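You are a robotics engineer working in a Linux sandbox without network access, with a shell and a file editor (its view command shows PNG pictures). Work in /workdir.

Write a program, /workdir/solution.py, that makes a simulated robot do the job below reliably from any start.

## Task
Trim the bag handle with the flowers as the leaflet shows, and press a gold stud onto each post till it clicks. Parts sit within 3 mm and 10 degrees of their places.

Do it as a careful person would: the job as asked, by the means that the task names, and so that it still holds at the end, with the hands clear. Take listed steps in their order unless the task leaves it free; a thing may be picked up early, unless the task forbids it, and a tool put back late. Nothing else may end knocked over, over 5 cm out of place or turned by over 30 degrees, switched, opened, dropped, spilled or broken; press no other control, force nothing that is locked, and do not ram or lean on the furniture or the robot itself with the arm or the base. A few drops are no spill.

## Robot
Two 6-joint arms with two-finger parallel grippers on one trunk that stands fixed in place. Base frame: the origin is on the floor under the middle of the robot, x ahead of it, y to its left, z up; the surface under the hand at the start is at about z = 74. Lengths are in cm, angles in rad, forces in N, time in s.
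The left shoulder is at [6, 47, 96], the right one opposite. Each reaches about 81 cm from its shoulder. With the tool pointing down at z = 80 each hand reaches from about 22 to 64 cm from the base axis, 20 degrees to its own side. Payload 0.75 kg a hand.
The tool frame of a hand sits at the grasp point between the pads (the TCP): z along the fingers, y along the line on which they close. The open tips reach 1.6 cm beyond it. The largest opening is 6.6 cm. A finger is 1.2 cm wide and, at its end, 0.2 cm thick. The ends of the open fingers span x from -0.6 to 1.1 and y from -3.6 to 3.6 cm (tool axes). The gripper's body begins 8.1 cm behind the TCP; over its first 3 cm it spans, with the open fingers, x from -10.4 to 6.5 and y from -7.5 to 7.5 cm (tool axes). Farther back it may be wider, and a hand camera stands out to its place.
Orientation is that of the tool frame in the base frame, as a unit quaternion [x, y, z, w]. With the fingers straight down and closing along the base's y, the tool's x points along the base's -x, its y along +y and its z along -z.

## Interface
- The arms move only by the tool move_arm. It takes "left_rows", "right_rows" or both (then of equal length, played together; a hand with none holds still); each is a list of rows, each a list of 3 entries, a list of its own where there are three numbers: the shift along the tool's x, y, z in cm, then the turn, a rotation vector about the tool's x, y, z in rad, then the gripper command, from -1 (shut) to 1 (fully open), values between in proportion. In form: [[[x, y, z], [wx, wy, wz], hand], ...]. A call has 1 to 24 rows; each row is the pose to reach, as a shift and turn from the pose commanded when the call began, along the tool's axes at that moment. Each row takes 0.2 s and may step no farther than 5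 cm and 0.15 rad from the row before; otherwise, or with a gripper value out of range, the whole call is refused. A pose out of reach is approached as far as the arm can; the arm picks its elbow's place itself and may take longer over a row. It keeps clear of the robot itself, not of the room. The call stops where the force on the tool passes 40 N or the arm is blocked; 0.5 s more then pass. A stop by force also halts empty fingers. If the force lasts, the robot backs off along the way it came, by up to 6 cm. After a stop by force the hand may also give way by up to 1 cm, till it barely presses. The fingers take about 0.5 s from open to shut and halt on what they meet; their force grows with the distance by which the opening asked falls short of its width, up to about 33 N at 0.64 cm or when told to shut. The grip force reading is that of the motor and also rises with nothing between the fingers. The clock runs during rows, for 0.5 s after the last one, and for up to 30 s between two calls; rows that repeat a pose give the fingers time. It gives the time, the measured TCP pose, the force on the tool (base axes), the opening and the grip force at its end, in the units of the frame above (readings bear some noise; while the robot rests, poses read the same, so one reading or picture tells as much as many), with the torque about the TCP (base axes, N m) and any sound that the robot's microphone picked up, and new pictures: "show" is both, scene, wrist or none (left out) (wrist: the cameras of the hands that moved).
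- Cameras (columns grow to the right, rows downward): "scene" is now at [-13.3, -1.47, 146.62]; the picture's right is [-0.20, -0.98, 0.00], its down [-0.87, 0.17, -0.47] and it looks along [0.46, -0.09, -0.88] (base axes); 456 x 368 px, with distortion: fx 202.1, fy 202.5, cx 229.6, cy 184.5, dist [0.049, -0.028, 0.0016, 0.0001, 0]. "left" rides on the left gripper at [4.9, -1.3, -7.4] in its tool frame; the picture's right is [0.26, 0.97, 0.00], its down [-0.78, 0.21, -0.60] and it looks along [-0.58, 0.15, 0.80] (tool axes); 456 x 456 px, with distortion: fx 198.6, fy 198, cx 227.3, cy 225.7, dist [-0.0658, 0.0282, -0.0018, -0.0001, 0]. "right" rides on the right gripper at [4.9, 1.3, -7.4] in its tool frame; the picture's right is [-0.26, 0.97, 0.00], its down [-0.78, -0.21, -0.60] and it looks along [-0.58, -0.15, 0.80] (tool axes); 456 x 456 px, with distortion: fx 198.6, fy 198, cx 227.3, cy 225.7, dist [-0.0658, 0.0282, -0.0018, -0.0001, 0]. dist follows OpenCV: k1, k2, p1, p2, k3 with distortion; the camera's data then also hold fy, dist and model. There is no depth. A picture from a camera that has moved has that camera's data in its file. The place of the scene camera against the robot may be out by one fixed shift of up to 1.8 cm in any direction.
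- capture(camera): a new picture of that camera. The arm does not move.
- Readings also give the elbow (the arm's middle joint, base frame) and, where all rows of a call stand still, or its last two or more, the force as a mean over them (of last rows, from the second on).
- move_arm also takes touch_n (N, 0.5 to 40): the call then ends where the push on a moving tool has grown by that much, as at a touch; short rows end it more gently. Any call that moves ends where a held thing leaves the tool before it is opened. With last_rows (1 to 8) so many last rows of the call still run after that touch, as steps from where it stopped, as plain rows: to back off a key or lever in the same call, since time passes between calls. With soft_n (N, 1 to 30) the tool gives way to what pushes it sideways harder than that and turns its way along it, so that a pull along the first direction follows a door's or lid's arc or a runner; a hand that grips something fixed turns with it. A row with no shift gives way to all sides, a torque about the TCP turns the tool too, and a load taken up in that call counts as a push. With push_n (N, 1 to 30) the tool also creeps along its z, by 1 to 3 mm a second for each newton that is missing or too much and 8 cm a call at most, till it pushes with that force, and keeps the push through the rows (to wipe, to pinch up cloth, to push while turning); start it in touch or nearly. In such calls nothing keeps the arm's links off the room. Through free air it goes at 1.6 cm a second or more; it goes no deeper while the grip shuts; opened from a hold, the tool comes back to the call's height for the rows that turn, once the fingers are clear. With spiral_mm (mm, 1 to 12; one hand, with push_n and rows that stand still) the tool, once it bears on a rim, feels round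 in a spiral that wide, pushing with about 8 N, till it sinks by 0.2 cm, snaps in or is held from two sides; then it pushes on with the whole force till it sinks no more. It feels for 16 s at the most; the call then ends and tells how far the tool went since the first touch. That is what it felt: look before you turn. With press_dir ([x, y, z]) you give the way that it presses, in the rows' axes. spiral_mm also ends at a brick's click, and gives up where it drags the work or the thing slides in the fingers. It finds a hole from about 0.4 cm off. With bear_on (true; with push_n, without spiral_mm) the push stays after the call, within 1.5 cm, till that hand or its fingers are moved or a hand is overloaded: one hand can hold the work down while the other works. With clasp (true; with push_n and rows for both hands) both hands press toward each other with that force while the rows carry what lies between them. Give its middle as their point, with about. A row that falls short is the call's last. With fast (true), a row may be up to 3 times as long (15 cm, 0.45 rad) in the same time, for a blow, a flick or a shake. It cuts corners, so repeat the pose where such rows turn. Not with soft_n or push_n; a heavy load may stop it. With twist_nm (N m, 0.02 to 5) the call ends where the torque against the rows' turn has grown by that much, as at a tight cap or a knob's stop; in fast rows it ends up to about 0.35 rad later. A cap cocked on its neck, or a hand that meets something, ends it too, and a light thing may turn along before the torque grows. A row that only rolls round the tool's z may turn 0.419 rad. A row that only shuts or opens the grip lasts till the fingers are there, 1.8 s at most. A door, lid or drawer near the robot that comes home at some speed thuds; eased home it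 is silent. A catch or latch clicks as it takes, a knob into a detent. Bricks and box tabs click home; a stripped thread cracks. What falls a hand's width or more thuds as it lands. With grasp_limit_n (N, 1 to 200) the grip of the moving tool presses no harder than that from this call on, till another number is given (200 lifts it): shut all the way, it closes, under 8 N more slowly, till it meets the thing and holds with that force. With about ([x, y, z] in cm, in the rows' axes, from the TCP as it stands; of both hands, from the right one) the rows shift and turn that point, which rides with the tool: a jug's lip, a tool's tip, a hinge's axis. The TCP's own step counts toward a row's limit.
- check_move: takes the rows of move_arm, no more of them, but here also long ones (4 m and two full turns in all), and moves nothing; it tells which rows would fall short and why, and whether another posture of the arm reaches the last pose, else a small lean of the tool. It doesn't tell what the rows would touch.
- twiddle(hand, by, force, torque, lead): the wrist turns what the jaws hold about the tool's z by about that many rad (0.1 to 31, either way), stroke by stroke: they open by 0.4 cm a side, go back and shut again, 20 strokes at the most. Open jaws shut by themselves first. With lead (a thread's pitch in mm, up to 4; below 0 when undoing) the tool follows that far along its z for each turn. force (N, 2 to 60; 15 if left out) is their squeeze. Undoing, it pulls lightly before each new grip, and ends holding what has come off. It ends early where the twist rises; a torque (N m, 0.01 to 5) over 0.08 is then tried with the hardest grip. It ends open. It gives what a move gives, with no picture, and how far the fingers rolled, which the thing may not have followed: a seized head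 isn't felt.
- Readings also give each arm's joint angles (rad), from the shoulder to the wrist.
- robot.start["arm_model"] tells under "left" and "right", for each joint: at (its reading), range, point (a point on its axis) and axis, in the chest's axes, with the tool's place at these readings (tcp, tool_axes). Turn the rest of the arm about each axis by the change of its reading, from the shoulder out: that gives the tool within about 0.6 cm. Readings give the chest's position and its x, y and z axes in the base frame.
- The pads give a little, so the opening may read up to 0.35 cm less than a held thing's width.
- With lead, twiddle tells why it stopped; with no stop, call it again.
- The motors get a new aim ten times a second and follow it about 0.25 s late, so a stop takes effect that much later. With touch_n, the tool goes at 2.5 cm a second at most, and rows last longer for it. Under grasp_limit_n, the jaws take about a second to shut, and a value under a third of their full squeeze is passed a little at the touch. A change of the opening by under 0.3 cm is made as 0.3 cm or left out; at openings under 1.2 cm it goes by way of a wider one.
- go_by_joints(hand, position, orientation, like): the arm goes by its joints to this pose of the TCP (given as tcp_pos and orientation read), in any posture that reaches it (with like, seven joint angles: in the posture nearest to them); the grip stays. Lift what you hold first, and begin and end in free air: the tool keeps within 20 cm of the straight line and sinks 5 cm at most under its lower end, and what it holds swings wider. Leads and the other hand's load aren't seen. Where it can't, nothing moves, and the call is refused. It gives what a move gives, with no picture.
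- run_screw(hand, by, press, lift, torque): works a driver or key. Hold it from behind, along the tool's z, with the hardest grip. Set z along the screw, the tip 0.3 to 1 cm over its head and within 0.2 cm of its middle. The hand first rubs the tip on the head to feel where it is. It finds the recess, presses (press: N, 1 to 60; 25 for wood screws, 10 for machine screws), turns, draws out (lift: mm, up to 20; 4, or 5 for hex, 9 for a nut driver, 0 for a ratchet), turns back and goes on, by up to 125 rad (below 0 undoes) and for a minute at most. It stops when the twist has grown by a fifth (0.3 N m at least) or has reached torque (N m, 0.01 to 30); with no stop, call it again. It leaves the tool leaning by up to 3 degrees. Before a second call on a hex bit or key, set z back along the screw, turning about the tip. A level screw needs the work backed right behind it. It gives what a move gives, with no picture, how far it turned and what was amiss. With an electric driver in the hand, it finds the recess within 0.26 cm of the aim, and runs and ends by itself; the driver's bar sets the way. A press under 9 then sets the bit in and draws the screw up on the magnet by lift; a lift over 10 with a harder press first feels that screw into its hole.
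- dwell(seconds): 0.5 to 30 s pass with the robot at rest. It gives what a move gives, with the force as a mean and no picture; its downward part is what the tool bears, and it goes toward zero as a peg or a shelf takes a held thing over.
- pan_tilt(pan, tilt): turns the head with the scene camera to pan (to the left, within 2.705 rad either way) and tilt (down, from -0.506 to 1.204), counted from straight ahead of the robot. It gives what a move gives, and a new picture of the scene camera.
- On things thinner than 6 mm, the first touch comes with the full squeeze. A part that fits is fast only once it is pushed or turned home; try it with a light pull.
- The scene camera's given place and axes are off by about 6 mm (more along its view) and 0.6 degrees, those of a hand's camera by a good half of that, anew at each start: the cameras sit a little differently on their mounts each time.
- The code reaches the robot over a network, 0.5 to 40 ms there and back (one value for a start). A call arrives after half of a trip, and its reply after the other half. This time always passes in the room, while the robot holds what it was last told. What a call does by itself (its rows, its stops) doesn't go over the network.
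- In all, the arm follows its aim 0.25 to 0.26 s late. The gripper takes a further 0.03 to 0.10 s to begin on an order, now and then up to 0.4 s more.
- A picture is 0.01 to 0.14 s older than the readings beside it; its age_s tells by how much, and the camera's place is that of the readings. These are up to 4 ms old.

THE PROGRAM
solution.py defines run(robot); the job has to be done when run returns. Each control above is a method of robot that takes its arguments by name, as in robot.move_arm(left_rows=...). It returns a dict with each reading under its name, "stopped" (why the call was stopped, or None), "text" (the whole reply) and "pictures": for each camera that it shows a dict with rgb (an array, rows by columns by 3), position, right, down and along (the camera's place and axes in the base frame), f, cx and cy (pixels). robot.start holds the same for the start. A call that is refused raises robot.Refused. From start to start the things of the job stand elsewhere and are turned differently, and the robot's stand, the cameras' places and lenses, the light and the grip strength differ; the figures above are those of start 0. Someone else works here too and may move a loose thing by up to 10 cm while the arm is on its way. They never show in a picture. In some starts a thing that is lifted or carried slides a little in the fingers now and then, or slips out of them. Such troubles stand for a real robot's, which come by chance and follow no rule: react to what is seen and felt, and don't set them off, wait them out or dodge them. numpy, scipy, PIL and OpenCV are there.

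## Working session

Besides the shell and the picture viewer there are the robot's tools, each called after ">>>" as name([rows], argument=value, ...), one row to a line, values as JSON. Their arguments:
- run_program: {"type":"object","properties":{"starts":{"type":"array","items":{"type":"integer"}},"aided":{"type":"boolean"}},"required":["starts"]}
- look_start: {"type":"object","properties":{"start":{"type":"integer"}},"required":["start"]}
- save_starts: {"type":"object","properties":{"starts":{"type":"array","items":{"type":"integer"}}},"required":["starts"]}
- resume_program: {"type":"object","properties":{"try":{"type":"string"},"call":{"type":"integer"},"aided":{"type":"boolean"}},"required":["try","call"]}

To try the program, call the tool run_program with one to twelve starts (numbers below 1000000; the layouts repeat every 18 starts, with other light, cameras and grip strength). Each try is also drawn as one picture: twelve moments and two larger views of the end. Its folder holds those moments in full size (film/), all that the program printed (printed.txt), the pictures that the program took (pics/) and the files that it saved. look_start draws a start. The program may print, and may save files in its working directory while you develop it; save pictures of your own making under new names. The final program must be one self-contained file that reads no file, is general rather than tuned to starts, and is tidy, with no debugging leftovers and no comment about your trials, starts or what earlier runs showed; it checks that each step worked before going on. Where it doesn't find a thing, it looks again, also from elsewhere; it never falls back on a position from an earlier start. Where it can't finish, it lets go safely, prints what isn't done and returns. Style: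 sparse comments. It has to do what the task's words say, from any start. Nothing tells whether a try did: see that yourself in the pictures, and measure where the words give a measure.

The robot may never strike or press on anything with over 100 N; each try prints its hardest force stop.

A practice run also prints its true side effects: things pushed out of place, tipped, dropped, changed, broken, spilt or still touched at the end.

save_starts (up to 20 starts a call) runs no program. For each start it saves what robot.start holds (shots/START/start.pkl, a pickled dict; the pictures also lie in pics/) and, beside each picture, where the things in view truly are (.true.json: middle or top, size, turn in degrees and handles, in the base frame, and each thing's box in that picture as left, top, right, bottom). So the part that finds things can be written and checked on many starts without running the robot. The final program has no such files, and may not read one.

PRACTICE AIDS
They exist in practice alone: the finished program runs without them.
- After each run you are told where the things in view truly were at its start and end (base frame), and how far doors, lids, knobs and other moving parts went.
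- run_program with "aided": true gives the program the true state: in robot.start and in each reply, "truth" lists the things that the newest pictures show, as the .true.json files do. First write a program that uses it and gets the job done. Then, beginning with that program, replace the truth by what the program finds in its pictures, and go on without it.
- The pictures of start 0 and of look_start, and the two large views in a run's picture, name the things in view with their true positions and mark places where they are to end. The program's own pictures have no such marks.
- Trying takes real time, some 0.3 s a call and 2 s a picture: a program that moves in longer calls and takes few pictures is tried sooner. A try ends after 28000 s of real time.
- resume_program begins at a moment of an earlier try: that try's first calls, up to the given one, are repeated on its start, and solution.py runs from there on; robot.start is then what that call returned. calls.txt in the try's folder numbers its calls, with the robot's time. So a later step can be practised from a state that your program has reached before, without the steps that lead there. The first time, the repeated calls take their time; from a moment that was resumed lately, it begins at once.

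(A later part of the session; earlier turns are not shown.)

```bash
cd /workdir && cat src/g_job.py
```

```text
# ---------------------------------------------------------------- the job

# The leaflet's colours, from the ring to the red tab.
COLOURS = {'large': ('pink', 'blue', 'white', 'purple', 'yellow'), 'small': ('white', 'yellow', 'red', 'pink', 'blue')}
RELEASE = {'large': 0.3, 'small': 0.8, 'stud': 0.85}
# How far beyond its true place the outline of a held part puts it, in a level line of sight.
OVERSHOOT = {'large': 0.11, 'small': 0.12, 'stud': -0.22}
DITHER = [(0, 0, 0), (0, 0, 0), (0, 0.15, 0), (0, -0.15, 0), (0.15, 0, 0), (-0.15, 0, 0)]
WIGGLE = [(r * np.cos(40 * r), r * np.sin(40 * r), 1.05) for r in np.linspace(0.08, 0.35, 16)] + [(0, 0, 0.9)]
CARRY = 78.2
TRIES = 30
FORCES = (34, 37, 40, 44)
STUD_TOP = 2.25
SWEEP = [(x, y, TABLE) for x in (30, 44, 58) for y in (-32, -11, 10, 31, 52)]
ACROSS = [(0, y, 0) for y in (0, -1.4, 1.4)]
WIDE = [(x, y, 0) for x in (0, -2, 2) for y in (0, -2, 2)]
FAR, NEAR = (40, 30, 20, 12, 8, 8, 5, 3, 2, 2, 2), (8, 6, 4, 3, 2, 2)


class Thing:
    def __init__(self, form, pose):
        self.form, self.pose = form, pose

    def is_near(self, other, distance):
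        return other.pose is not None and norm((other.pose - self.pose)[:2, 3]) < distance


class Part(Thing):
    def __init__(self, kind, colour, pose=None):
        super().__init__(FORMS[kind][0], pose)
        self.kind, self.colour = kind, colour
        self.seated = self.lost = self.may_be_over = False
        self.failed, self.votes, self.turn = [], 0, 0.0

    def settle(self, fit):
        """Takes the one of a fit's like poses that is nearest to what it had."""
        poses = fit.place @ fit.form.turns
        self.form, self.pose = fit.form, poses[np.argmax(poses[:, :3, 0] @ self.pose[:3, 0])]

    def __str__(self):
        return 'a gold stud' if self.kind == 'stud' else 'the %s %s flower' % (self.kind, self.colour)


class Job:
    def __init__(self, robot):
        self.robot = robot
        self.arms = [Arm(robot, 'left'), Arm(robot, 'right')]
        self.flowers = [Part(kind, colour) for kind in COLOURS for colour in COLOURS[kind]]
        self.studs, self.spots, self.fixtures = [], [], []
        self.stacks = [[] for _ in range(5)]
        self.posts, self.room = {}, None
        self.shift = np.zeros(3)
        self.grip, self.shaken = None, False

    # ---- looking

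    def use(self, arm):
        for other in self.arms:
            if other is not arm:
                other.park()

    def overview(self, pan=0.0):
        self.use(None)
        picture = self.robot.pan_tilt(pan=pan, tilt=0.93)['pictures']['scene']
        view = View(picture, table_colour(picture['rgb'].astype(float)))
        view.pose[:3, 3] += self.shift
        return view

    def look(self, point, arms, distance, tilts=(0.1, 0.3, 0.5, 0.7), unlike=None):
        """A hand camera's picture of a point, from the easiest pose and from another side than an earlier one."""
        poses = np.vstack([frame(point) @ turns_of(12) @ leaning(tilt) @ frame((0, 0, -distance)) for tilt in tilts])
        alike = 0 if unlike is None else poses[:, :3, 1] @ unlike.arm.pose[:3, 1]
        strains = [worst(self.room.strain(arm, poses), 0.95 * ramp(alike, 0.2, 0.9)) for arm in arms]
        arm, strain = min(zip(arms, strains), key=lambda pair: pair[1].min())
        if strain.min() > 1.1:
            return None
        self.use(arm)
        arm.rise()
        arm.move(poses[strain.argmin()], opening=None if self.grip else OPEN, show='wrist')
        return arm.view()

    def survey(self):
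        for arm in self.arms:
            arm.park()
            arm.resync()
        for pan in (0.0, 0.25, -0.25):
            view = self.overview(pan)
            handle = find_handle(view)
            if handle is not None:
                break
        else:
            raise Trouble('the handle was not found')
        self.room = Room(handle, find_back(view, handle))
        for arm in self.arms[::-1]:
            self.study_handle(arm)
        self.shift = np.mean([(posts[2] - handle)[:3, 3] for posts in self.posts.values()], axis=0) * (1, 1, 0)
        view.pose[:3, 3] += self.shift
        handle = frame(self.shift) @ handle
        self.room = Room(handle, find_back(view, handle))
        self.spots = find_spots(view)
        self.studs = [Part('stud', 'gold', frame(point)) for point in self.candidates(view, Part('stud', 'gold'))[:5]]
        for group in (self.flowers[:5], self.flowers[5:]):
            found = [points[0] for points in (self.candidates(view, part) for part in group) if points]
            for part in group if found else ():
                part.pose = frame(np.median(found, axis=0))
                part.pose = frame((self.candidates(view, part, 14) + [part.pose[:3, 3]])[0])
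        self.fixtures = [Thing(POST_FORM, handle @ post_pose(k)) for k in range(5)]

    def study_handle(self, arm):
        self.posts[arm] = posts = [self.room.handle @ post_pose(k) for k in range(5)]
        for index in sorted(range(5), key=lambda k: norm((posts[k] - arm.base)[:3, 3]))[:3]:
            view = self.look(posts[index][:3, 3], [arm], 14)
            if view is not None and self.sight_handle(view, index, WIDE):
                self.posts[arm] = [posts[index] @ inv(post_pose(index)) @ post_pose(k) for k in range(5)]
                return
        raise Trouble('the %s hand does not see the handle' % arm.side)

    def sight_handle(self, view, index, offsets=()):
        """Corrects where the arm has a post; with offsets, from several rough guesses."""
        guess = self.posts[view.arm][index]
        fits = [fit_handle(view, guess @ frame(offset), index, self.stacks, [1, 1, 1, 0.04, 0.04, 0.04], FAR) for offset in offsets]
        fits = fits or [fit_handle(view, guess, index, self.stacks, [0.2, 0.2, 0.2, 0.01, 0.01, 0.01], NEAR)]
        fit = max(fits, key=lambda fit: fit.hits)
        if fit.hits < (70 if offsets is WIDE else 40 if offsets else 25):
            return False
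        self.posts[view.arm][index] = fit.place
        return True

    def sight_post(self, view, index, first):
        if not self.sight_handle(view, index, ACROSS if first else ()):
            self.study_handle(view.arm)
            raise Snag('the handle is lost from sight')
        return self.posts[view.arm][index]

    def watch(self, index, unlike=None):
        """A picture of a post, by a hand that is there already or else from the easiest pose."""
        for arm in self.arms:
            post = self.posts[arm][index]
            if norm((arm.pose - post)[:3, 3]) < 4:
                arm.move(raised(arm.pose, 3), shift=1, free=False, show='wrist')
                view = arm.view()
                break
        else:
            view = self.look(post[:3, 3], self.arms, 8, (0.1, 0.3, 0.5, 0.7, 0.85), unlike)
        if view is None:
            raise Snag('post %d cannot be looked at' % (index + 1))
        self.sight_post(view, index, True)
        return view

    def is_on_post(self, view, part, index):
        """Whether the picture shows a part on the post; notes how it is turned."""
        form = FORMS[part.kind][0]
        seat = raised(self.posts[view.arm][index], SEAT[part.kind])
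        if form is STUD:
            fit = fit_part(view, form, 'gold', raised(seat, 0.1), [0.1, 0.1, 0.1, 1e-4, 1e-4, 1e-4], NEAR[2:])
            seen = fit.share > 0.15 and shows_stud(view, self.posts[view.arm][index])
        else:
            fit = fit_part(view, form, part.colour, with_petal(view, form, part.colour, seat), [0.15, 0.15, 0.4, 0.05, 0.05, 0.15], NEAR)
            seen = fit.share > 0.35
        miss = untwist(inv(seat) @ fit.place)
        if not seen or norm(miss[:2]) > 0.3 or abs(miss[2]) > 0.3:
            return False
        part.form, part.pose, part.turn = form, fit.place, wrap(miss[5], 2 * np.pi / form.count)
        return True

    def others(self, part):
        return [other for other in self.flowers + self.studs + self.fixtures if other.pose is not None and not part.is_near(other, 0.9)]

    def candidates(self, view, part, within=np.inf):
        """Places at which the picture may show the part, the likeliest first."""
        if part.kind == 'stud':
            found = find_studs(view, self.room.handle, TABLE if part.pose is None else part.pose[2, 3], part.pose is not None)
        else:
            found = find_flowers(view, part.form.radius, part.colour, PEG if part.pose is None else part.pose[2, 3])
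        known = [(other.pose[:3, 3], other.form.radius + 0.5) for other in self.flowers + self.studs
                 if other is not part and other.colour == part.colour and other.pose is not None and (other.seated or other.kind == 'large')]
        if part.kind == 'stud':
            known += [(other.pose[:3, 3], other.form.radius) for other in self.flowers if other.seated and other.colour == 'yellow']
        if part.colour == 'red':
            known.append((apply(self.room.handle, (17, 0, 0)), 3))
        ranked = []
        for score, point in found:
            away = 0 if part.pose is None else norm((point - part.pose[:3, 3])[:2])
            behind = point[0] > min(np.interp(point[1], GRID[0, :, 1], self.room.back), 74) or point[1] < -44
            if away < within and not behind and all(norm((point - place)[:2]) > radius for place, radius in known):
                ranked.append((away / 20 - score, len(ranked), point))
        return [point for _, _, point in sorted(ranked)]

    def sight(self, view, part, within):
        """Finds a part in a hand camera's picture and notes its pose; for a lost one, pictures vote on how it lies."""
        for point in self.candidates(view, part, within)[:4]:
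            if part.lost:
                fits = fits_fallen(view, part.kind, part.colour, point)
            else:
                fits = [fit_loose(view, part.form, part.colour, frame(point, part.pose[:3, :3]), 0.05)]
            bias = {STUD: 0.03, STUD_OVER: 0 if part.may_be_over else -0.4}
            scores = np.array([fit.match + 0.3 * fit.place[2, 2] + bias.get(fit.form, 0) for fit in fits])
            if is_sound(fits[scores.argmax()]):
                if part.lost:
                    part.votes = scores = part.votes + scores
                part.settle(fits[scores.argmax()])
                return True
        return False

    def places(self, part):
        """Where to look for a part: where it last was, where the head sees the like, and all over the table."""
        last = self.room.handle[:3, 3] if part.pose is None else part.pose[:3, 3]
        if part.pose is not None:
            yield last
        view = self.overview()
        self.spots = find_spots(view)
        yield from self.candidates(view, part)[:3]
        yield from sorted(SWEEP, key=lambda point: norm(point - last))

    def search(self, part):
        """Finds a lost part, and sees from near and aslant how it lies."""
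        part.lost = True
        for point in self.places(part):
            part.pose, part.votes = frame((point[0], point[1], TABLE + 0.5)), 0
            view = self.look(part.pose[:3, 3], self.arms, 14)
            if view is not None and self.sight(view, part, 20):
                view, seen, part.votes = None, [], 0
                for _ in range(2 if part.kind == 'stud' else 1):
                    view = self.look(part.pose[:3, 3], self.arms, 5, (0.45, 0.6, 0.75), view)
                    seen += [] if view is None else [self.sight(view, part, 2.5)]
                if any(seen) or not seen:
                    part.lost = False
                    return
        raise Trouble('%s was not found' % part)

    # ---- choosing

    def holds(self, part):
        on_top = part.form is SMALL and any(part.is_near(other, 2.5) for other in self.flowers[:5])
        return ON_TOP if on_top else HOLDS[part.form]

    def clear_spots(self, others):
        return [frame(spot) for spot in self.spots
                if all(norm((other.pose[:3, 3] - spot)[:2]) > other.form.radius + 4 for other in others)]

    def onward(self, part, start, index, arms, others=(), failed=()):
        """The easiest grip that takes a part straight to its post or, if it lies wrong, turns it over."""
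        grips = []
        for arm in arms:
            if part.form in FLIPS:
                grips += [Grip(self.room, arm, FLIPS[part.form], start, spot @ turns_of(24), others, failed)
                          for spot in self.clear_spots(self.others(part))[:4]]
            else:
                seat = raised(self.posts[arm][index], SEAT[part.kind])
                holds = self.holds(part) if start is part.pose else HOLDS[part.form]
                grips.append(Grip(self.room, arm, holds, start, seat @ part.form.turns, others, failed))
                grips[-1].seat = inv(seat) @ grips[-1].goal
        if not grips:
            raise Trouble('there is no room to turn %s over' % part)
        return easiest(grips)

    def choose(self, part, index, arms):
        """A grip that gets the part on or, where that is too awkward, to a clear spot on the way."""
        others = self.others(part)
        best = self.onward(part, part.pose, index, arms, others, part.failed)
        least = best.strain - 0.12
        for spot in self.clear_spots(others)[:5] if best.strain > 0.8 else ():
            for goals in spot @ (turns_of(8)[:, None] if part.form is STUD_LYING else turns_of(24)[None]):
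                for arm in arms:
                    first = Grip(self.room, arm, self.holds(part), part.pose, goals, others, part.failed)
                    if first.strain < least:
                        strain = worst(first.strain, self.onward(part, first.goal, index, self.arms).strain)
                        if strain < least:
                            best, least = first, strain - 0.05
        return best

    # ---- handling

    def home_in(self, arm, goal, aim, heights, tolerance):
        """Comes down over a goal that is measured anew in each picture; it does not bear down on what it meets."""
        for step, height in enumerate(heights + heights[-1:] * 3):
            last, trim = step >= len(heights) - 1, arm.trim
            arm.move(raised(goal, height), show='wrist')
            short = arm.pose[2, 3] - goal[2, 3] - height
            if short > 0.2 and (last or height < 1):
                arm.trim = trim
            if step and short > 0.5:
                raise Snag('something is in the way')
            goal = aim(arm.view(), step == 0)
            miss = (arm.pose - raised(goal, height))[:3, 3]
            if last and norm(miss[:2]) < tolerance and abs(miss[2]) < 0.15:
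                break
        if short > 0.2:
            arm.move(raised(arm.pose, 0.1), free=False)

    def approach(self, part, index):
        """Brings the best hand near enough to see a part and its neighbours; gives the grip for it."""
        if part.lost or part.pose is None:
            self.search(part)
        grip = self.choose(part, index, self.arms)
        arm, before = grip.arm, Thing(part.form, part.pose)
        stands = np.array([raised(part.pose @ grip.tool @ frame((0, 0, -back)), up) for back, up in ((10, 0), (6, 4), (4, 7))])
        self.use(arm)
        arm.rise()
        part.failed.append(part.pose @ grip.tool)
        arm.move(stands[np.argmin(self.room.strain(arm, stands) + (0, 0.15, 0.3))], opening=OPEN, show='wrist')
        part.failed.pop()
        view = arm.view()
        if not self.sight(view, part, 14) or not part.is_near(before, 3):
            part.lost = True
            raise Snag('%s has moved' % part)
        for other in self.flowers + self.studs:
            if other is not part and part.is_near(other, 8) and not (other.seated or other.lost or other.kind == part.kind == 'stud'):
                self.sight(view, other, 4)
        return self.choose(part, index, [arm])

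    def take(self, part, index):
        def aim(view, first):
            turn = [1e-4, 1e-4, 0.1 if part.form is STUD_LYING else 1e-4] if part.kind == 'stud' else [0.04, 0.04, 0.1]
            fit = fit_part(view, part.form, part.colour, part.pose, [0.7 if first else 0.3] * 3 + turn, (16, 12) * first + NEAR)
            if fit.share > (0.6 if first else 0.3):
                part.pose = fit.place
            elif not (self.sight(view, part, 3) if first else fit.share > 0.15):
                raise Snag('%s is lost from sight' % part)
            part.pose = raised(part.pose, max(TABLE - 0.5 - apply(part.pose, part.form.shape)[..., 2].min(), 0))
            return part.pose @ grip.tool

        grip = self.approach(part, index)
        arm = grip.arm
        part.failed.append(part.pose @ grip.tool)
        arm.grip = 2 * grip.holds.opening / OPEN - 1
        try:
            self.home_in(arm, part.pose @ grip.tool, aim, [4.5, 1.8, 0.5, 0], 0.15)
        except Snag:
            part.lost = True
            raise
        grip.tool, grip.part = inv(part.pose) @ arm.pose, part
        if part.pose[2, 3] > TABLE + 0.9 and part.kind != 'stud':
            self.fixtures.append(Thing(PEG_FORM, raised(part.pose, -0.8)))
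        self.grip = grip
        arm.fingers(0, grasp_limit_n=200 if part.kind == 'stud' else 20)
        self.check_hold()
        arm.move(raised(arm.pose, max(CARRY - part.pose[2, 3], 2)), shift=0.7, free=False, show='wrist')
        self.sight_held(arm.view(), True)
        part.failed.clear()

    def is_held(self):
        return abs(self.grip.arm.opening - self.grip.holds.width) < (0.2 if self.grip.part.kind == 'stud' else 0.6)

    def check_hold(self):
        if not self.is_held():
            raise Snag('%s is not in the fingers' % self.grip.part)

    def sight_held(self, view, first):
        grip, part = self.grip, self.grip.part
        self.check_hold()
        slide = 0.3 if first else 0.15
        sigma = [slide, 0.1, slide] + ([0.01, 0.03, 1e-4] if part.kind == 'stud' else [0.05, 0.05, 0.08])
        fit = fit_part(view, part.form, part.colour, grip.arm.pose @ inv(grip.tool), sigma, (12,) * first + NEAR)
        if fit.share > (0.3 if part.kind == 'stud' else 0.45):
            grip.tool = inv(fit.place) @ grip.arm.pose
        part.pose = grip.arm.pose @ inv(grip.tool)

    def let_go(self, gap):
        grip, self.grip = self.grip, None
        grip.part.pose = grip.arm.pose @ inv(grip.tool)
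        grip.arm.fingers(min(max(grip.arm.opening, grip.holds.width) + gap, OPEN))

    def lay_down(self):
        """Sets the held part down on a clear spot of the table, turned over if the grip is meant for that."""
        grip, arm, part = self.grip, self.grip.arm, self.grip.part
        others = self.others(part)
        turns = level((0, 0, 0), yaw_of(grip.goal))[None] if part.form is STUD_LYING and not grip.roll else turns_of(24)
        for spot in sorted(self.clear_spots(others), key=lambda spot: norm((spot - grip.goal)[:3, 3])):
            tip = tipped(part.form, grip.tool, grip.roll) if grip.roll else np.eye(4)
            hovers, ends = raised(spot @ turns @ grip.tool, CARRY - TABLE), spot @ turns @ tip @ grip.tool
            strain = worst(self.room.strain(arm, hovers), self.room.strain(arm, ends), self.room.crowding(ends, arm.opening + 1.5, others))
            if strain.min() < 1.3:
                arm.move(hovers[strain.argmin()], show='wrist')
                view = arm.view()
                self.sight_held(view, True)
                if is_clear(view, spot[:3, 3], part):
                    end = spot @ turns[strain.argmin()] @ tip @ grip.tool
                    if grip.roll:
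                        arm.move(raised(end, 3))
                    arm.move(raised(end, 1.0))
                    arm.move(raised(end, -0.2), shift=0.4, free=False)
                    self.check_hold()
                    self.let_go(1.5)
                    part.lost = part.may_be_over = part.lost or bool(grip.roll)
                    arm.rise()
                    return
        self.spots = find_spots(self.overview())
        raise Snag('there is no clear spot for %s' % part)

    def thread(self, index):
        """Lowers the held part over its post and lets go."""
        grip, arm, part = self.grip, self.grip.arm, self.grip.part

        def goal():
            return post @ frame(dither) @ grip.seat @ grip.tool

        def check_reach():
            if not all(arm.reaches(raised(goal(), height)) for height in (RELEASE[part.kind], 3.6)):
                grip.seat = None
                raise Snag('post %d is out of reach with this grip' % (index + 1))

        def sight(view, first=False):
            nonlocal post
            self.sight_held(view, first)
            ray = (part.pose - view.pose)[:3, 3]
            post = frame(OVERSHOOT[part.kind] * ray / norm(ray) * (1, 1, 0)) @ self.sight_post(view, index, first)

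        def aim(view, _):
            sight(view)
            check_reach()
            return goal()

        def where():
            return (inv(post) @ part.pose)[:3, 3]

        def is_on(*path):
            arm.move(*path, shift=0.3, free=False, show='wrist')
            sight(arm.view())
            return where()[2] < POST_HEIGHT - 0.2 and norm(where()[:2]) < 0.35

        post, dither, grip.tries = self.posts[arm][index], DITHER[0], grip.tries + 1
        check_reach()
        arm.move(raised(goal(), 3.6), show='wrist')
        sight(arm.view(), True)
        for dither in DITHER:
            check_reach()
            self.home_in(arm, goal(), aim, [2.5, 1.9], 0.08)
            if norm((where() - dither)[:2]) > 0.25 or where()[2] > POST_HEIGHT + 0.75:
                continue
            if is_on(raised(goal(), 0.9)) or where()[2] < POST_HEIGHT + 0.4 and is_on(*[frame(way) @ goal() for way in WIGGLE]):
                if is_on(raised(arm.pose, RELEASE[part.kind] - where()[2])):
                    self.let_go(1.1 if part.kind == 'stud' else 0.7)
                    return
        grip.seat, part.lost = None, True
        raise Snag('%s missed its post' % part)

    def press(self, arm, index, force):
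        """Pushes a stud home with the fingertips."""
        tips = (turns_of(24)[:, None] @ holding([tilt for tilt in TILTS if tilt >= 0], STUD_TOP, STUD_TOP + 0.05)).reshape(-1, 4, 4)
        poses = self.posts[arm][index] @ tips
        turn = Rotation.from_matrix((inv(arm.pose) @ poses)[:, :3, :3]).magnitude()
        tip = tips[np.argmin(self.room.strain(arm, poses, 0.05) + 0.3 * turn)]
        arm.fingers(0.6)
        self.home_in(arm, self.posts[arm][index] @ tip, lambda view, first: self.sight_post(view, index, first) @ tip, [1.2, 0.4], 0.08)
        arm.press(self.posts[arm][index] @ tip, force)

    def straighten(self, part, index):
        """Grips a flower on its post and turns it to where it belongs."""
        seat = level(SEAT[part.kind] * UP, part.turn)
        others = [other for other in self.others(part) if other.form in (LARGE, SMALL)]
        grip = easiest(Grip(self.room, arm, self.holds(part), self.posts[arm][index] @ seat, self.posts[arm][index] @ part.form.turns,
                            others, part.failed) for arm in self.arms)
        arm, tool = grip.arm, seat @ grip.tool
        part.failed.append(self.posts[arm][index] @ tool)
        self.use(arm)
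        arm.rise()
        arm.grip = 2 * grip.holds.opening / OPEN - 1
        self.home_in(arm, self.posts[arm][index] @ tool, lambda view, first: self.sight_post(view, index, first) @ tool, [5, 2, 0.7, 0], 0.08)
        post = self.posts[arm][index]
        try:
            arm.fingers(0, grasp_limit_n=8)
            arm.move(post @ level(0.05 * UP, -part.turn) @ inv(post) @ arm.pose, shift=0.1, free=False)
        finally:
            arm.fingers(min(max(arm.opening, grip.holds.width) + 0.7, OPEN))
        part.failed.clear()

    def recover(self):
        """Gets clear after a snag; keeps a part that is still held."""
        try:
            if self.grip is not None and not self.is_held():
                self.grip.part.lost = True
                self.let_go(1.0)
            for arm in self.arms:
                arm.rise()
        except Snag:
            pass

    def is_there(self, part, index):
        """Looks for a part on its post, if need be from a second side; gives the arm that saw it."""
        view = None
        for _ in range(2):
            view = self.watch(index, view)
            part.lost = not self.is_on_post(view, part, index)
            if not part.lost:
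                return view.arm
            view.arm.rise()
        return None

    def mount(self, part, index):
        """Gets a part onto its post from wherever it is, and sees or hears that it sits."""
        forces, brought = iter(FORCES + FORCES[-1:] * TRIES), False
        for arm in self.arms:
            arm.clicked = False
        for _ in range(TRIES):
            try:
                if self.grip is None:
                    arm = (brought or self.fixtures[index].is_near(part, 2.5)) and self.is_there(part, index)
                    check, brought, self.shaken = self.shaken or brought and not arm, False, False
                    if check:
                        self.true_up(np.inf)
                    if arm:
                        if part.kind == 'stud' and not any(hand.clicked for hand in self.arms):
                            if not check:
                                self.press(arm, index, next(forces))
                            if not arm.clicked:
                                continue
                        part.seated = True
                        self.stacks[index].append(part)
                        return
                    self.take(part, index)
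                if self.grip.seat is None or self.grip.tries > 2:
                    self.lay_down()
                else:
                    brought = True
                    self.thread(index)
            except Snag:
                self.shaken |= any(abs((inv(self.room.handle) @ arm.pose)[1, 3]) < 9 for arm in self.arms)
                self.recover()
        raise Trouble('%s would not go onto post %d' % (part, index + 1))

    def is_put_right(self, index, limit):
        """Looks at the flowers on a post; puts back one that is off it, and straightens one turned by more than the limit."""
        stack, view, misses = self.stacks[index], None, 0
        for _ in range(10):
            try:
                view = self.watch(index, view if misses else None)
                gone = [part for part in stack[:2] if not self.is_on_post(view, part, index)]
                askew = [part for part in stack[:2] if abs(part.turn) > np.radians(limit)]
                misses = misses + 1 if gone else 0
                if misses > 2 and gone == stack[-len(gone):]:
                    for part in gone:
                        stack.remove(part)
                        part.seated, part.lost, part.turn = False, True, 0.0
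                    for part in gone:
                        self.mount(part, index)
                elif gone:
                    raise Snag('a flower is not seen on its post')
                elif askew:
                    self.straighten(askew[0], index)
                else:
                    return True
            except Snag:
                self.recover()
        return False

    def true_up(self, limit):
        """Gives the posts whose flowers could not be put right."""
        return [index for index in range(5)[::-1] if self.stacks[index] and not self.is_put_right(index, limit)]

    def next_stud(self):
        """A loose stud and an open post that suit each other."""
        studs = [part for part in self.studs if not part.seated]
        posts = [index for index, stack in enumerate(self.stacks) if len(stack) < 3]
        if not studs:
            self.studs.append(Part('stud', 'gold'))
            return self.studs[-1], posts[0]
        strains = np.array([[self.onward(part, part.pose, index, self.arms, self.others(part)).strain
                             for index in posts] for part in studs])
        rows, columns = linear_sum_assignment(np.minimum(strains, 1.3) ** 2)
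        row, column = min(zip(rows, columns), key=lambda pair: posts[pair[1]])
        return studs[row], posts[column]

    def work(self):
        self.survey()
        for layer in (self.flowers[:5], self.flowers[5:]):
            for index, part in enumerate(layer):
                self.mount(part, index)
            self.true_up(4.5)
        for _ in self.stacks:
            self.mount(*self.next_stud())
        wrong = self.true_up(6.5)
        for index in wrong:
            print('Not done: the flowers on post %d do not sit right.' % (index + 1))
        if not wrong:
            print('Done: ten flowers sit in their places and five studs have clicked.')

    def finish(self):
        """Puts down what is still held and takes the hands clear."""
        for attempt in range(5):
            try:
                if self.grip is not None and attempt < 3:
                    self.lay_down()
                elif self.grip is not None:
                    self.let_go(1.5)
                self.use(None)
                return
            except Snag:
                self.recover()


def run(robot):
    job = Job(robot)
    try:
        job.work()
    except (Trouble, Snag, ValueError) as trouble:
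        left = [str(part) for part in job.flowers if not part.seated] + ['%d studs' % (5 - sum(part.seated for part in job.studs))]
        print('Stopped: %s. Not done: %s.' % (trouble, ', '.join(left)))
    finally:
        job.finish()
```

```bash
cd /workdir && cat src/a_geom.py src/b_view.py src/c_model.py
```

```text
"""Trims the flower bag handle: five large flowers, five small flowers, five studs."""
import cv2
import numpy as np
from scipy.optimize import linear_sum_assignment
from scipy.spatial.transform import Rotation

UP = np.array([0.0, 0.0, 1.0])


# ---------------------------------------------------------------- geometry

def rot(vector):
    return Rotation.from_rotvec(vector).as_matrix()


def rotvec(matrix):
    return Rotation.from_matrix(matrix).as_rotvec()


def frame(position=(0, 0, 0), axes=None):
    pose = np.eye(4)
    pose[:3, 3] = position
    if axes is not None:
        pose[:3, :3] = Rotation.from_matrix(axes).as_matrix()
    return pose


def level(position, yaw):
    return frame(position, rot(yaw * UP))


def turns_of(count):
    return np.array([level((0, 0, 0), 2 * np.pi * k / count) for k in range(count)])


def raised(pose, height):
    return frame(height * UP) @ pose


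def inv(pose):
    back = np.eye(4)
    back[:3, :3] = pose[:3, :3].T
    back[:3, 3] = -pose[:3, :3].T @ pose[:3, 3]
    return back


def apply(pose, points):
    return np.asarray(points, float) @ pose[:3, :3].T + pose[:3, 3]


def twist(six):
    return frame(six[:3], rot(six[3:]))


def untwist(pose):
    return np.r_[pose[:3, 3], rotvec(pose[:3, :3])]


def yaw_of(pose):
    return np.arctan2(pose[1, 0] - pose[0, 1], pose[0, 0] + pose[1, 1])


def wrap(angle, period=2 * np.pi):
    return (angle + period / 2) % period - period / 2


def norm(vector):
    return np.linalg.norm(vector, axis=-1)


def ramp(x, zero, one):
    return np.clip((x - zero) / (one - zero), 0, 1)


# ---------------------------------------------------------------- pictures

def table_colour(rgb):
    log = np.log(rgb + 4.0)
    red, blue = log[..., 0] - log[..., 1], log[..., 2] - log[..., 1]
    green = (red < -0.08) & (red > -0.5) & (blue < 0.04) & (blue > -0.35) & (rgb[..., 1] > 70)
    green &= rgb[..., 1] >= np.percentile(rgb[green, 1], 40)
    return np.median(rgb[green], axis=0)


class View:
    """A picture with its lens, its pose as read and colours balanced on the table top."""

    def __init__(self, picture, table):
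        self.rgb = picture['rgb'].astype(np.float32)
        self.size = np.array(self.rgb.shape[1::-1])
        self.pose = frame(picture['position'], np.array([picture[k] for k in ('right', 'down', 'along')]).T)
        self.focal = np.array([picture['f'], picture.get('fy', picture['f'])], float)
        self.middle = np.array([picture['cx'], picture['cy']], float)
        self.dist = np.array(picture.get('dist', np.zeros(5)), float)
        self.white = np.log(table + 4.0) + (0.18, 0.0, 0.07)

    def project(self, points):
        xy = np.clip(points[..., :2] / np.maximum(points[..., 2:], 0.2), -2.5, 2.5)
        x, y = xy[..., 0], xy[..., 1]
        k1, k2, p1, p2, k3 = self.dist
        r2 = x * x + y * y
        gain = 1 + np.minimum(r2, 3) * (k1 + np.minimum(r2, 3) * (k2 + np.minimum(r2, 3) * k3))
        bent = np.stack([x * gain + 2 * p1 * x * y + p2 * (r2 + 2 * x * x),
                         y * gain + 2 * p2 * x * y + p1 * (r2 + 2 * y * y)], -1)
        return bent * self.focal + self.middle

    def rays(self, pixels):
        pixels = np.asarray(pixels, float)
        rays = np.ones(pixels.shape[:-1] + (3,))
        rays[..., :2] = (pixels - self.middle) / self.focal
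        for _ in range(8):
            rays[..., :2] += (pixels - self.project(rays)) / self.focal
        return rays

    def inside(self, pixels, margin=2):
        return np.all((pixels >= margin) & (pixels <= self.size - 1 - margin), axis=-1)

    def sample(self, pixels):
        grid = pixels.reshape(-1, pixels.shape[-2], 2).astype(np.float32)
        if not grid.size:
            return np.zeros(pixels.shape[:-1] + (3,), np.float32)
        return cv2.remap(self.rgb, grid, None, cv2.INTER_LINEAR).reshape(pixels.shape[:-1] + (3,))

    def tones(self, rgb):
        log = np.log(rgb + 4.0) - self.white
        return log[..., 0] - log[..., 1], log[..., 2] - log[..., 1], log[..., 1], log.max(-1)

    def like(self, colour, rgb):
        """How much each colour sample looks like the named material, from 0 to 1."""
        red, blue, green, light = self.tones(rgb)
        lit = ramp(light, -1.5, -1.1)
        if colour == 'black':
            return ramp(light, -0.8, -1.2)
        if colour in ('pink', 'red'):
            rosy = (np.exp(blue) - 0.75) / np.exp(red) - 0.25
            if colour == 'pink':
                return lit * ramp(red, 0.15, 0.3) * ramp(rosy, -0.04, 0.03) * ramp(red - blue, 0.0, 0.1)
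            return lit * ramp(red, 0.45, 0.8) * ramp(rosy, 0.0, -0.07) * ramp(blue + 0.3 * red, -0.1, 0.1)
        if colour == 'purple':
            return lit * ramp(red, 0.03, 0.15) * ramp(blue, 0.2, 0.35) * ramp(blue - red, 0.0, 0.1)
        if colour == 'blue':
            return lit * ramp(red, 0.0, -0.12) * ramp(blue, 0.1, 0.22)
        if colour == 'yellow':
            strong = np.maximum(ramp(green, -0.9, -0.6), ramp(red + 0.2 * blue, -0.05, -0.2))
            return lit * ramp(blue, -0.35, -0.6) * ramp(red + 0.33 * blue, 0.08, -0.03) * strong
        if colour == 'white':
            return ramp(light, -1.1, -0.7) * ramp(abs(red), 0.13, 0.06) * ramp(abs(blue), 0.14, 0.07)
        if colour == 'table':
            return lit * ramp(red, -0.04, -0.12) * ramp(abs(blue + 0.08), 0.25, 0.15)
        if colour == 'wood':
            return lit * ramp(red, 0.0, 0.15) * ramp(blue, -0.2, -0.4)
        if colour == 'leather':
            return lit * ramp(red + 0.33 * blue, 0.18, 0.26) * ramp(blue + 0.2 * red, 0.0, -0.15)
        if colour == 'brass':
            return lit * ramp(red + 0.33 * blue, 0.28, 0.18) * ramp(blue, -0.3, -0.5)
        if colour == 'gold':
            return ramp(light, -1.8, -1.4) * ramp(red - 0.7 * blue, -0.05, 0.1) * ramp(red, 0.9, 0.7)
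        raise ValueError(colour)

    def edges(self, pixels, normals, reach, inner, outer=None):
        """Looks along each normal for the step out of a material; gives its offset and a weight."""
        step, wing = 0.5, 5
        count = int(reach / step) + wing + 3
        offsets = step * np.arange(-count, count + 1)
        places = pixels[:, None] + offsets[:, None] * normals[:, None]
        rgb = self.sample(places)
        share = self.like(inner, rgb) - (self.like(outer, rgb) if outer else 0)
        if inner == 'gold':
            tones = np.stack(self.tones(rgb)[:3], -1) * (1, 1, 0.3)
            share *= ramp(norm(tones - tones[:, -4:].mean(1, keepdims=True)), 0.1, 0.25)
        total = np.cumsum(share, axis=1)
        at = np.arange(wing + 3, len(offsets) - wing - 3)
        drop = (total[:, at - 1] - total[:, at - wing - 1] - total[:, at + wing] + total[:, at]) / wing
        drop /= 2 if outer else 1
        rows = np.arange(len(pixels))
        best = np.argmax(drop * (1 - 0.3 * (offsets[at] / reach) ** 2), axis=1)
        weight = ramp(drop[rows, best], 0.3, 0.7)
        best = at[best]
        near = best[:, None] + np.arange(-3, 4)
        slope = norm(rgb[rows[:, None], near + 1] - rgb[rows[:, None], near - 1])
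        best = near[rows, np.argmax(slope * np.array([0.7, 0.85, 1, 1, 1, 0.85, 0.7]), axis=1)]
        strip = rgb[rows[:, None], best[:, None] + np.arange(-4, 5)]
        before, after = strip[:, :2].mean(1), strip[:, -2:].mean(1)
        contrast = norm(before - after)
        mix = np.einsum('nkc,nc->nk', strip - after[:, None], before - after) / (contrast[:, None] ** 2 + 1e-6)
        found = offsets[best] + step * (np.clip(mix[:, 1:-1], -0.2, 1.2).sum(1) - 3.5)
        weight *= ramp(contrast, 6, 25) * self.inside(pixels + found[:, None] * normals, 4)
        if inner != 'black':
            weight *= 1 - ramp(self.tones(after)[3], -1.1, -1.5)
        return found, weight


def outline(view, pose, parts, directions=24):
    """Points and outward picture normals on the silhouette of a body made of convex parts."""
    angles = 2 * np.pi * np.arange(directions) / directions
    normals = np.stack([np.cos(angles), np.sin(angles)], 1)
    reach = view.project(apply(pose, parts)) @ normals.T
    points = np.take_along_axis(parts, reach.argmax(1)[..., None], 1).reshape(-1, 3)
    normals = np.tile(normals, (len(parts), 1))
    probe = (view.project(apply(pose, points)) + 1.5 * normals) @ normals[:directions].T
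    free = ~np.all(probe[:, None] < reach.max(1)[None], axis=2).any(1)
    return points[free], normals[free]


def even_outline(view, pose, parts, count=48):
    """The same for one convex part, spaced evenly along its straight sides too."""
    pixels = view.project(apply(pose, parts[0]))
    order = cv2.convexHull(pixels.astype(np.float32), returnPoints=False)[:, 0]
    order = np.r_[order, order[0]]
    steps = np.diff(pixels[order], axis=0)
    run = np.r_[0, np.cumsum(norm(steps) + 1e-9)]
    at = np.interp(np.linspace(0, run[-1], count, endpoint=False), run, np.arange(len(run)))
    points = np.stack([np.interp(at, np.arange(len(run)), axis) for axis in parts[0, order].T], 1)
    steps = steps[at.astype(int)]
    return points, steps[:, ::-1] * (1, -1) / (norm(steps)[:, None] + 1e-9)


# ---------------------------------------------------------------- shapes

def ring(radius, height, count=24):
    turn = np.linspace(0, 2 * np.pi, count, endpoint=False)
    return np.stack([radius * np.cos(turn), radius * np.sin(turn), 0 * turn + height], 1)


def flower_shape(petals, middle, length, width, egg, slope, height, thick):
    x, y, _ = ring(1, 0, 32).T
    rim = np.stack([length * x, width * y * (1 + egg * x), 0 * x], 1)
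    petal = np.vstack([rim + thick / 2 * UP, rim - thick / 2 * UP]) @ rot([0, -slope, 0]).T + (middle, 0, height)
    parts = [petal @ rot(2 * np.pi * k / petals * UP).T for k in range(petals)]
    return np.array(parts + [np.vstack([ring(0.95, 0, 32), ring(0.95, 0.25, 32)])])


class Form:
    """A kind of part in one way of lying. The origin is under its middle; x runs along a petal or toward a lying stud's dome."""

    def __init__(self, shape, count, turn=(0, 0, 0)):
        self.shape = shape @ rot(turn).T
        self.shape -= (0.6 * (count == 1), 0, self.shape[..., 2].min())
        self.count, self.turns = count, turns_of(count)
        self.radius, self.height = norm(self.shape[..., :2]).max(), self.shape[..., 2].max()


LARGE = Form(flower_shape(6, 1.667, 0.85, 0.927, 0.18, 0.298, 0.40, 0.153), 6)
SMALL = Form(flower_shape(5, 1.26, 0.512, 0.565, 0.15, 0.438, 0.32, 0.125), 5)
STUD = Form(np.vstack([ring(0.73, 0)] + [ring(0.73 * np.cos(a), 1.03 + 0.37 * np.sin(a)) for a in np.linspace(0, 1.5, 7)])[None], 24)
LARGE_OVER, SMALL_OVER, STUD_OVER = (Form(form.shape, form.count, (np.pi, 0, 0)) for form in (LARGE, SMALL, STUD))
STUD_LYING = Form(STUD.shape, 1, (0, np.pi / 2, 0))
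PEG_FORM, POST_FORM = (Form(np.vstack([ring(radius, 0), ring(radius, 1.4)])[None], 24) for radius in (0.7, 0.2))
FORMS = {'large': (LARGE, LARGE_OVER), 'small': (SMALL, SMALL_OVER), 'stud': (STUD, STUD_LYING, STUD_OVER)}

# The handle's origin is the foot of the middle post; its x runs from the ring to the red tab.
POST_PITCH, POST_HEIGHT, STRAP_SIDE = 5.6, 1.4, 1.8
STITCH_ROW, STITCH_PITCH, STITCH_HALF = 1.4, 0.5, 28
JIG_END, JIG_SIDE, JIG_TOP, JIG_FOOT = 20.45, 3.77, -0.51, -1.32

# The full opening, and the outlines of the open fingertips in the tool frame with y toward the camera's side.
OPEN = 6.6
FINGERS = np.array([[(1.80, 4.70, -2.11), (0.96, 3.3, 1.6), (-0.06, 3.3, 1.6), (-0.55, 3.39, -0.58)],
                    [(1.71, -4.17, -1.51), (0.96, -3.3, 1.6), (-0.06, -3.3, 1.6), (-0.55, -3.34, -0.52)]])


def post_pose(index):
    return frame(((index - 2) * POST_PITCH, 0, 0))


# ---------------------------------------------------------------- fitting shapes to a picture

NUDGE = 1e-4
NUDGES = [twist(NUDGE * e) for e in np.eye(6)]


class Piece:
    """Something that is seen as part of a fit, with some play about its expected pose."""

    def __init__(self, measure, guess=None, play=(1e-4,) * 6):
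        self.measure = measure
        self.pose = self.guess = np.eye(4) if guess is None else guess
        self.play = np.array(play, float)
        self.hits = self.share = self.match = 0


class Fit:
    """The pose of a group of pieces, from distances along picture normals."""

    def __init__(self, view, guess, sigma, pieces, reaches):
        self.view, self.pieces = view, pieces
        self.pose = self.guess = inv(view.pose) @ guess
        self.prior = 1 / np.concatenate([sigma] + [p.play for p in pieces]) ** 2
        for reach in reaches:
            self.refine(reach)
        self.place = view.pose @ self.pose
        self.hits = sum(piece.hits for piece in pieces)

    def pixels(self, pose, points):
        return self.view.project(apply(pose, points))

    def refine(self, reach):
        data, slopes = [], []
        for k, piece in enumerate(self.pieces):
            whole = self.pose @ piece.pose
            points, normals, found, weight = piece.measure(self.view, whole, reach)
            start = self.pixels(whole, points)
            moved = [self.pose @ n @ piece.pose for n in NUDGES] + [whole @ n for n in NUDGES]
            block = np.stack([np.sum((self.pixels(m, points) - start) * normals, 1) / NUDGE for m in moved], 1)
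            slope = np.zeros((len(points), len(self.prior)))
            slope[:, :6], slope[:, 6 * k + 6:6 * k + 12] = block[:, :6], block[:, 6:]
            slopes.append(slope)
            data.append((points, normals, np.sum(start * normals, 1) + found, weight * self.view.inside(start)))
        slopes, weights = np.vstack(slopes), np.concatenate([d[3] for d in data])
        spread = max(reach / 2.5, 0.6)
        for _ in range(4):
            misses = [target - np.sum(self.pixels(self.pose @ p.pose, points) * normals, 1)
                      for p, (points, normals, target, _) in zip(self.pieces, data)]
            miss = np.concatenate(misses)
            trust = weights / (1 + (miss / spread) ** 2) ** 2 / max(spread, 1.0) ** 2
            away = np.concatenate([untwist(inv(b.guess) @ b.pose) for b in [self] + self.pieces])
            info = slopes.T @ (slopes * trust[:, None]) + np.diag(self.prior)
            step = np.linalg.solve(info, slopes.T @ (trust * miss) - self.prior * away).reshape(-1, 6)
            for body, six in zip([self] + self.pieces, step):
                body.pose = body.pose @ twist(six)
        for piece, left, d in zip(self.pieces, misses, data):
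            piece.hits = int(np.sum((d[3] > 0.15) & (abs(left) < 1.0)))
            piece.share = piece.hits / max(len(left), 1)
            piece.match = np.sum(ramp(d[3], 0, 0.3) * np.exp(-(left / 0.8) ** 2)) / max(len(left), 1)


def silhouette(parts, colour):
    def measure(view, pose, reach):
        points, normals = (outline if len(parts) > 1 else even_outline)(view, pose, parts)
        return (points, normals) + view.edges(view.project(apply(pose, points)), normals, reach, colour)
    return measure


def crosswise(view, pose, points, along):
    """Unit picture normals of lines that run through the points."""
    tangent = view.project(apply(pose, points + 0.01 * along)) - view.project(apply(pose, points))
    return np.stack([tangent[:, 1], -tangent[:, 0]], 1) / (norm(tangent)[:, None] + 1e-9)


def jig_edges(view, pose, reach):
    eye = inv(pose)[:3, 3]
    corners = np.array([(-1, -1, 0), (1, -1, 0), (1, 1, 0), (-1, 1, 0)]) * (JIG_END, JIG_SIDE, 0)
    points, normals = [], []
    for a, b in zip(corners, np.roll(corners, -1, 0)):
        along = (b - a) / norm(b - a)
        out = np.cross(along, UP)
        line = a + np.arange(0.5, norm(b - a), 0.7)[:, None] * along
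        line += UP * (JIG_FOOT if (eye - a) @ out > 0 else JIG_TOP)
        normal = crosswise(view, pose, line, along)
        inward = view.project(apply(pose, line * (0.99, 0.95, 1) + 0.1 * UP * (line[0, 2] < JIG_TOP))) - view.project(apply(pose, line))
        points.append(line)
        normals.append(normal * -np.sign(np.sum(inward * normal, 1))[:, None])
    points, normals = np.vstack(points), np.vstack(normals)
    found, weight = view.edges(view.project(apply(pose, points)), normals, reach, 'wood', 'table')
    return points, normals, found, 0.3 * weight * (apply(pose, points)[:, 2] > 1)


def stitches(view, pose, reach):
    """The two rows of white stitches: their offset across the strap and, close to the fit, along it."""
    x_axis, y_axis = np.eye(3)[:2]
    centres = np.array([(k * STITCH_PITCH, side * STITCH_ROW, 0)
                        for side in (-1, 1) for k in range(-STITCH_HALF, STITCH_HALF + 1)])
    centres = centres[(apply(pose, centres)[:, 2] > 1) & view.inside(view.project(apply(pose, centres)), 8)]
    start = view.project(apply(pose, centres))
    across, along = crosswise(view, pose, centres, x_axis), crosswise(view, pose, centres, y_axis)
    inward = view.project(apply(pose, centres * (1, 0.9, 1))) - start
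    scale = np.sum(inward * across, 1) / (0.1 * STITCH_ROW)
    across, scale = across * np.sign(scale)[:, None], abs(scale) + 1e-6
    inward = inward / (0.1 * STITCH_ROW * scale[:, None])
    period = (view.project(apply(pose, centres + 0.01 * x_axis)) - start) * (STITCH_PITCH / 0.01)

    wing = np.clip(np.round(0.2 * scale / 0.5), 4, 10).astype(int)
    count = int(2 * min(reach, 8))
    offsets = 0.5 * np.arange(-count - 14, count + 15)
    phase = np.arange(-8, 8) / 8 + 1 / 16
    taper = np.cos(np.pi * phase / 2) ** 2
    rgb = view.sample((start[:, None, None] + offsets[:, None, None] * inward[:, None, None]
                       + phase[:, None] * period[:, None, None]).reshape(len(centres), len(offsets) * 16, 2))
    rgb = rgb.reshape(len(centres), len(offsets), 16, 3)
    pale = rgb[..., 2] + 0.5 * rgb[..., 1]
    profile = pale @ taper / taper.sum()
    leather = view.like('leather', rgb) @ taper / taper.sum()
    rows, at = np.arange(len(centres))[:, None], np.arange(14, len(offsets) - 14)
    inner, outer = at + wing[:, None], at - wing[:, None]
    ridge = (profile[:, at] - np.maximum(profile[rows, inner], profile[rows, outer])) / (profile[rows, inner] + 20)
    ridge *= ramp(leather[rows, inner + 2], 0.6, 0.9)
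    best = at[np.argmax(ridge, axis=1)][:, None]
    weight = ramp(ridge.max(1, initial=0), 0.1, 0.4)
    near = best + np.arange(-3, 4)
    mass = np.maximum(profile[rows, near] - np.maximum(profile[rows, near[:, :1]], profile[rows, near[:, -1:]]), 0) + 1e-6
    shift = np.sum(mass * offsets[near], 1) / mass.sum(1)

    line = pale[rows, near[:, 2:5]].mean(1)
    wave = (line - (line @ taper / taper.sum())[:, None]) @ (taper * np.exp(2j * np.pi * phase)) / taper.sum()
    slide = np.angle(wave) / (2 * np.pi) * np.sum(period * along, 1)
    crisp = ramp(abs(wave) / (line.mean(1) + 20), 0.04, 0.12) * ramp(norm(period), 3, 5) * (reach < 3)
    return (np.vstack([centres, centres]), np.vstack([across, along]), np.r_[shift, slide],
            2 * np.r_[weight, weight * crisp])


def finger_edges(view, pose, reach):
    points, normals = [], []
    for corners in FINGERS * (1, np.sign(inv(pose)[1, 3]), 1):
        middle = view.project(apply(pose, corners.mean(0)))
        for a, b in zip(corners, corners[1:]):
            along = (b - a) / norm(b - a)
            line = a + np.arange(0.2, norm(b - a) - 0.15, 0.15)[:, None] * along
            normal = crosswise(view, pose, line, along)
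            points.append(line)
            normals.append(normal * np.sign((view.project(apply(pose, line)) - middle) @ normal[0])[:, None])
    points, normals = np.vstack(points), np.vstack(normals)
    return (points, normals) + view.edges(view.project(apply(pose, points)), normals, reach, 'black')


def bare_post(view, pose, reach):
    """Where along the strap a post stands, from its yellow against the leather."""
    x_axis = np.eye(3)[0]
    points = np.array([0.45, 0.6, 0.75, 0.9, 1.05])[:, None] * UP
    start = view.project(apply(pose, points))
    sideways = view.project(apply(pose, points + 0.01 * x_axis)) - start
    normals = crosswise(view, pose, points, UP)
    scale = np.sum(sideways * normals, 1) / 0.01
    offsets = 0.05 * np.arange(-46, 47)
    rgb = view.sample(view.project(apply(pose, points[:, None] + offsets[:, None] * x_axis)))
    shine = cv2.blur(view.like('brass', rgb).astype(np.float32), (7, 1))
    leather = cv2.blur(view.like('leather', rgb).astype(np.float32), (7, 1))
    score = shine[:, 12:-12] * np.minimum(leather[:, :-24], leather[:, 24:])
    score *= abs(offsets[12:-12] * scale[:, None]) < reach + 4
    near = abs(np.arange(score.shape[1]) - score.argmax(1)[:, None]) <= 6
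    shift = (score * near) @ offsets[12:-12] / (np.sum(score * near, 1) + 1e-6)
    return points, normals, shift * scale, ramp(score.max(1), 0.15, 0.5) * (1 if reach > 2 else 0.2)
```

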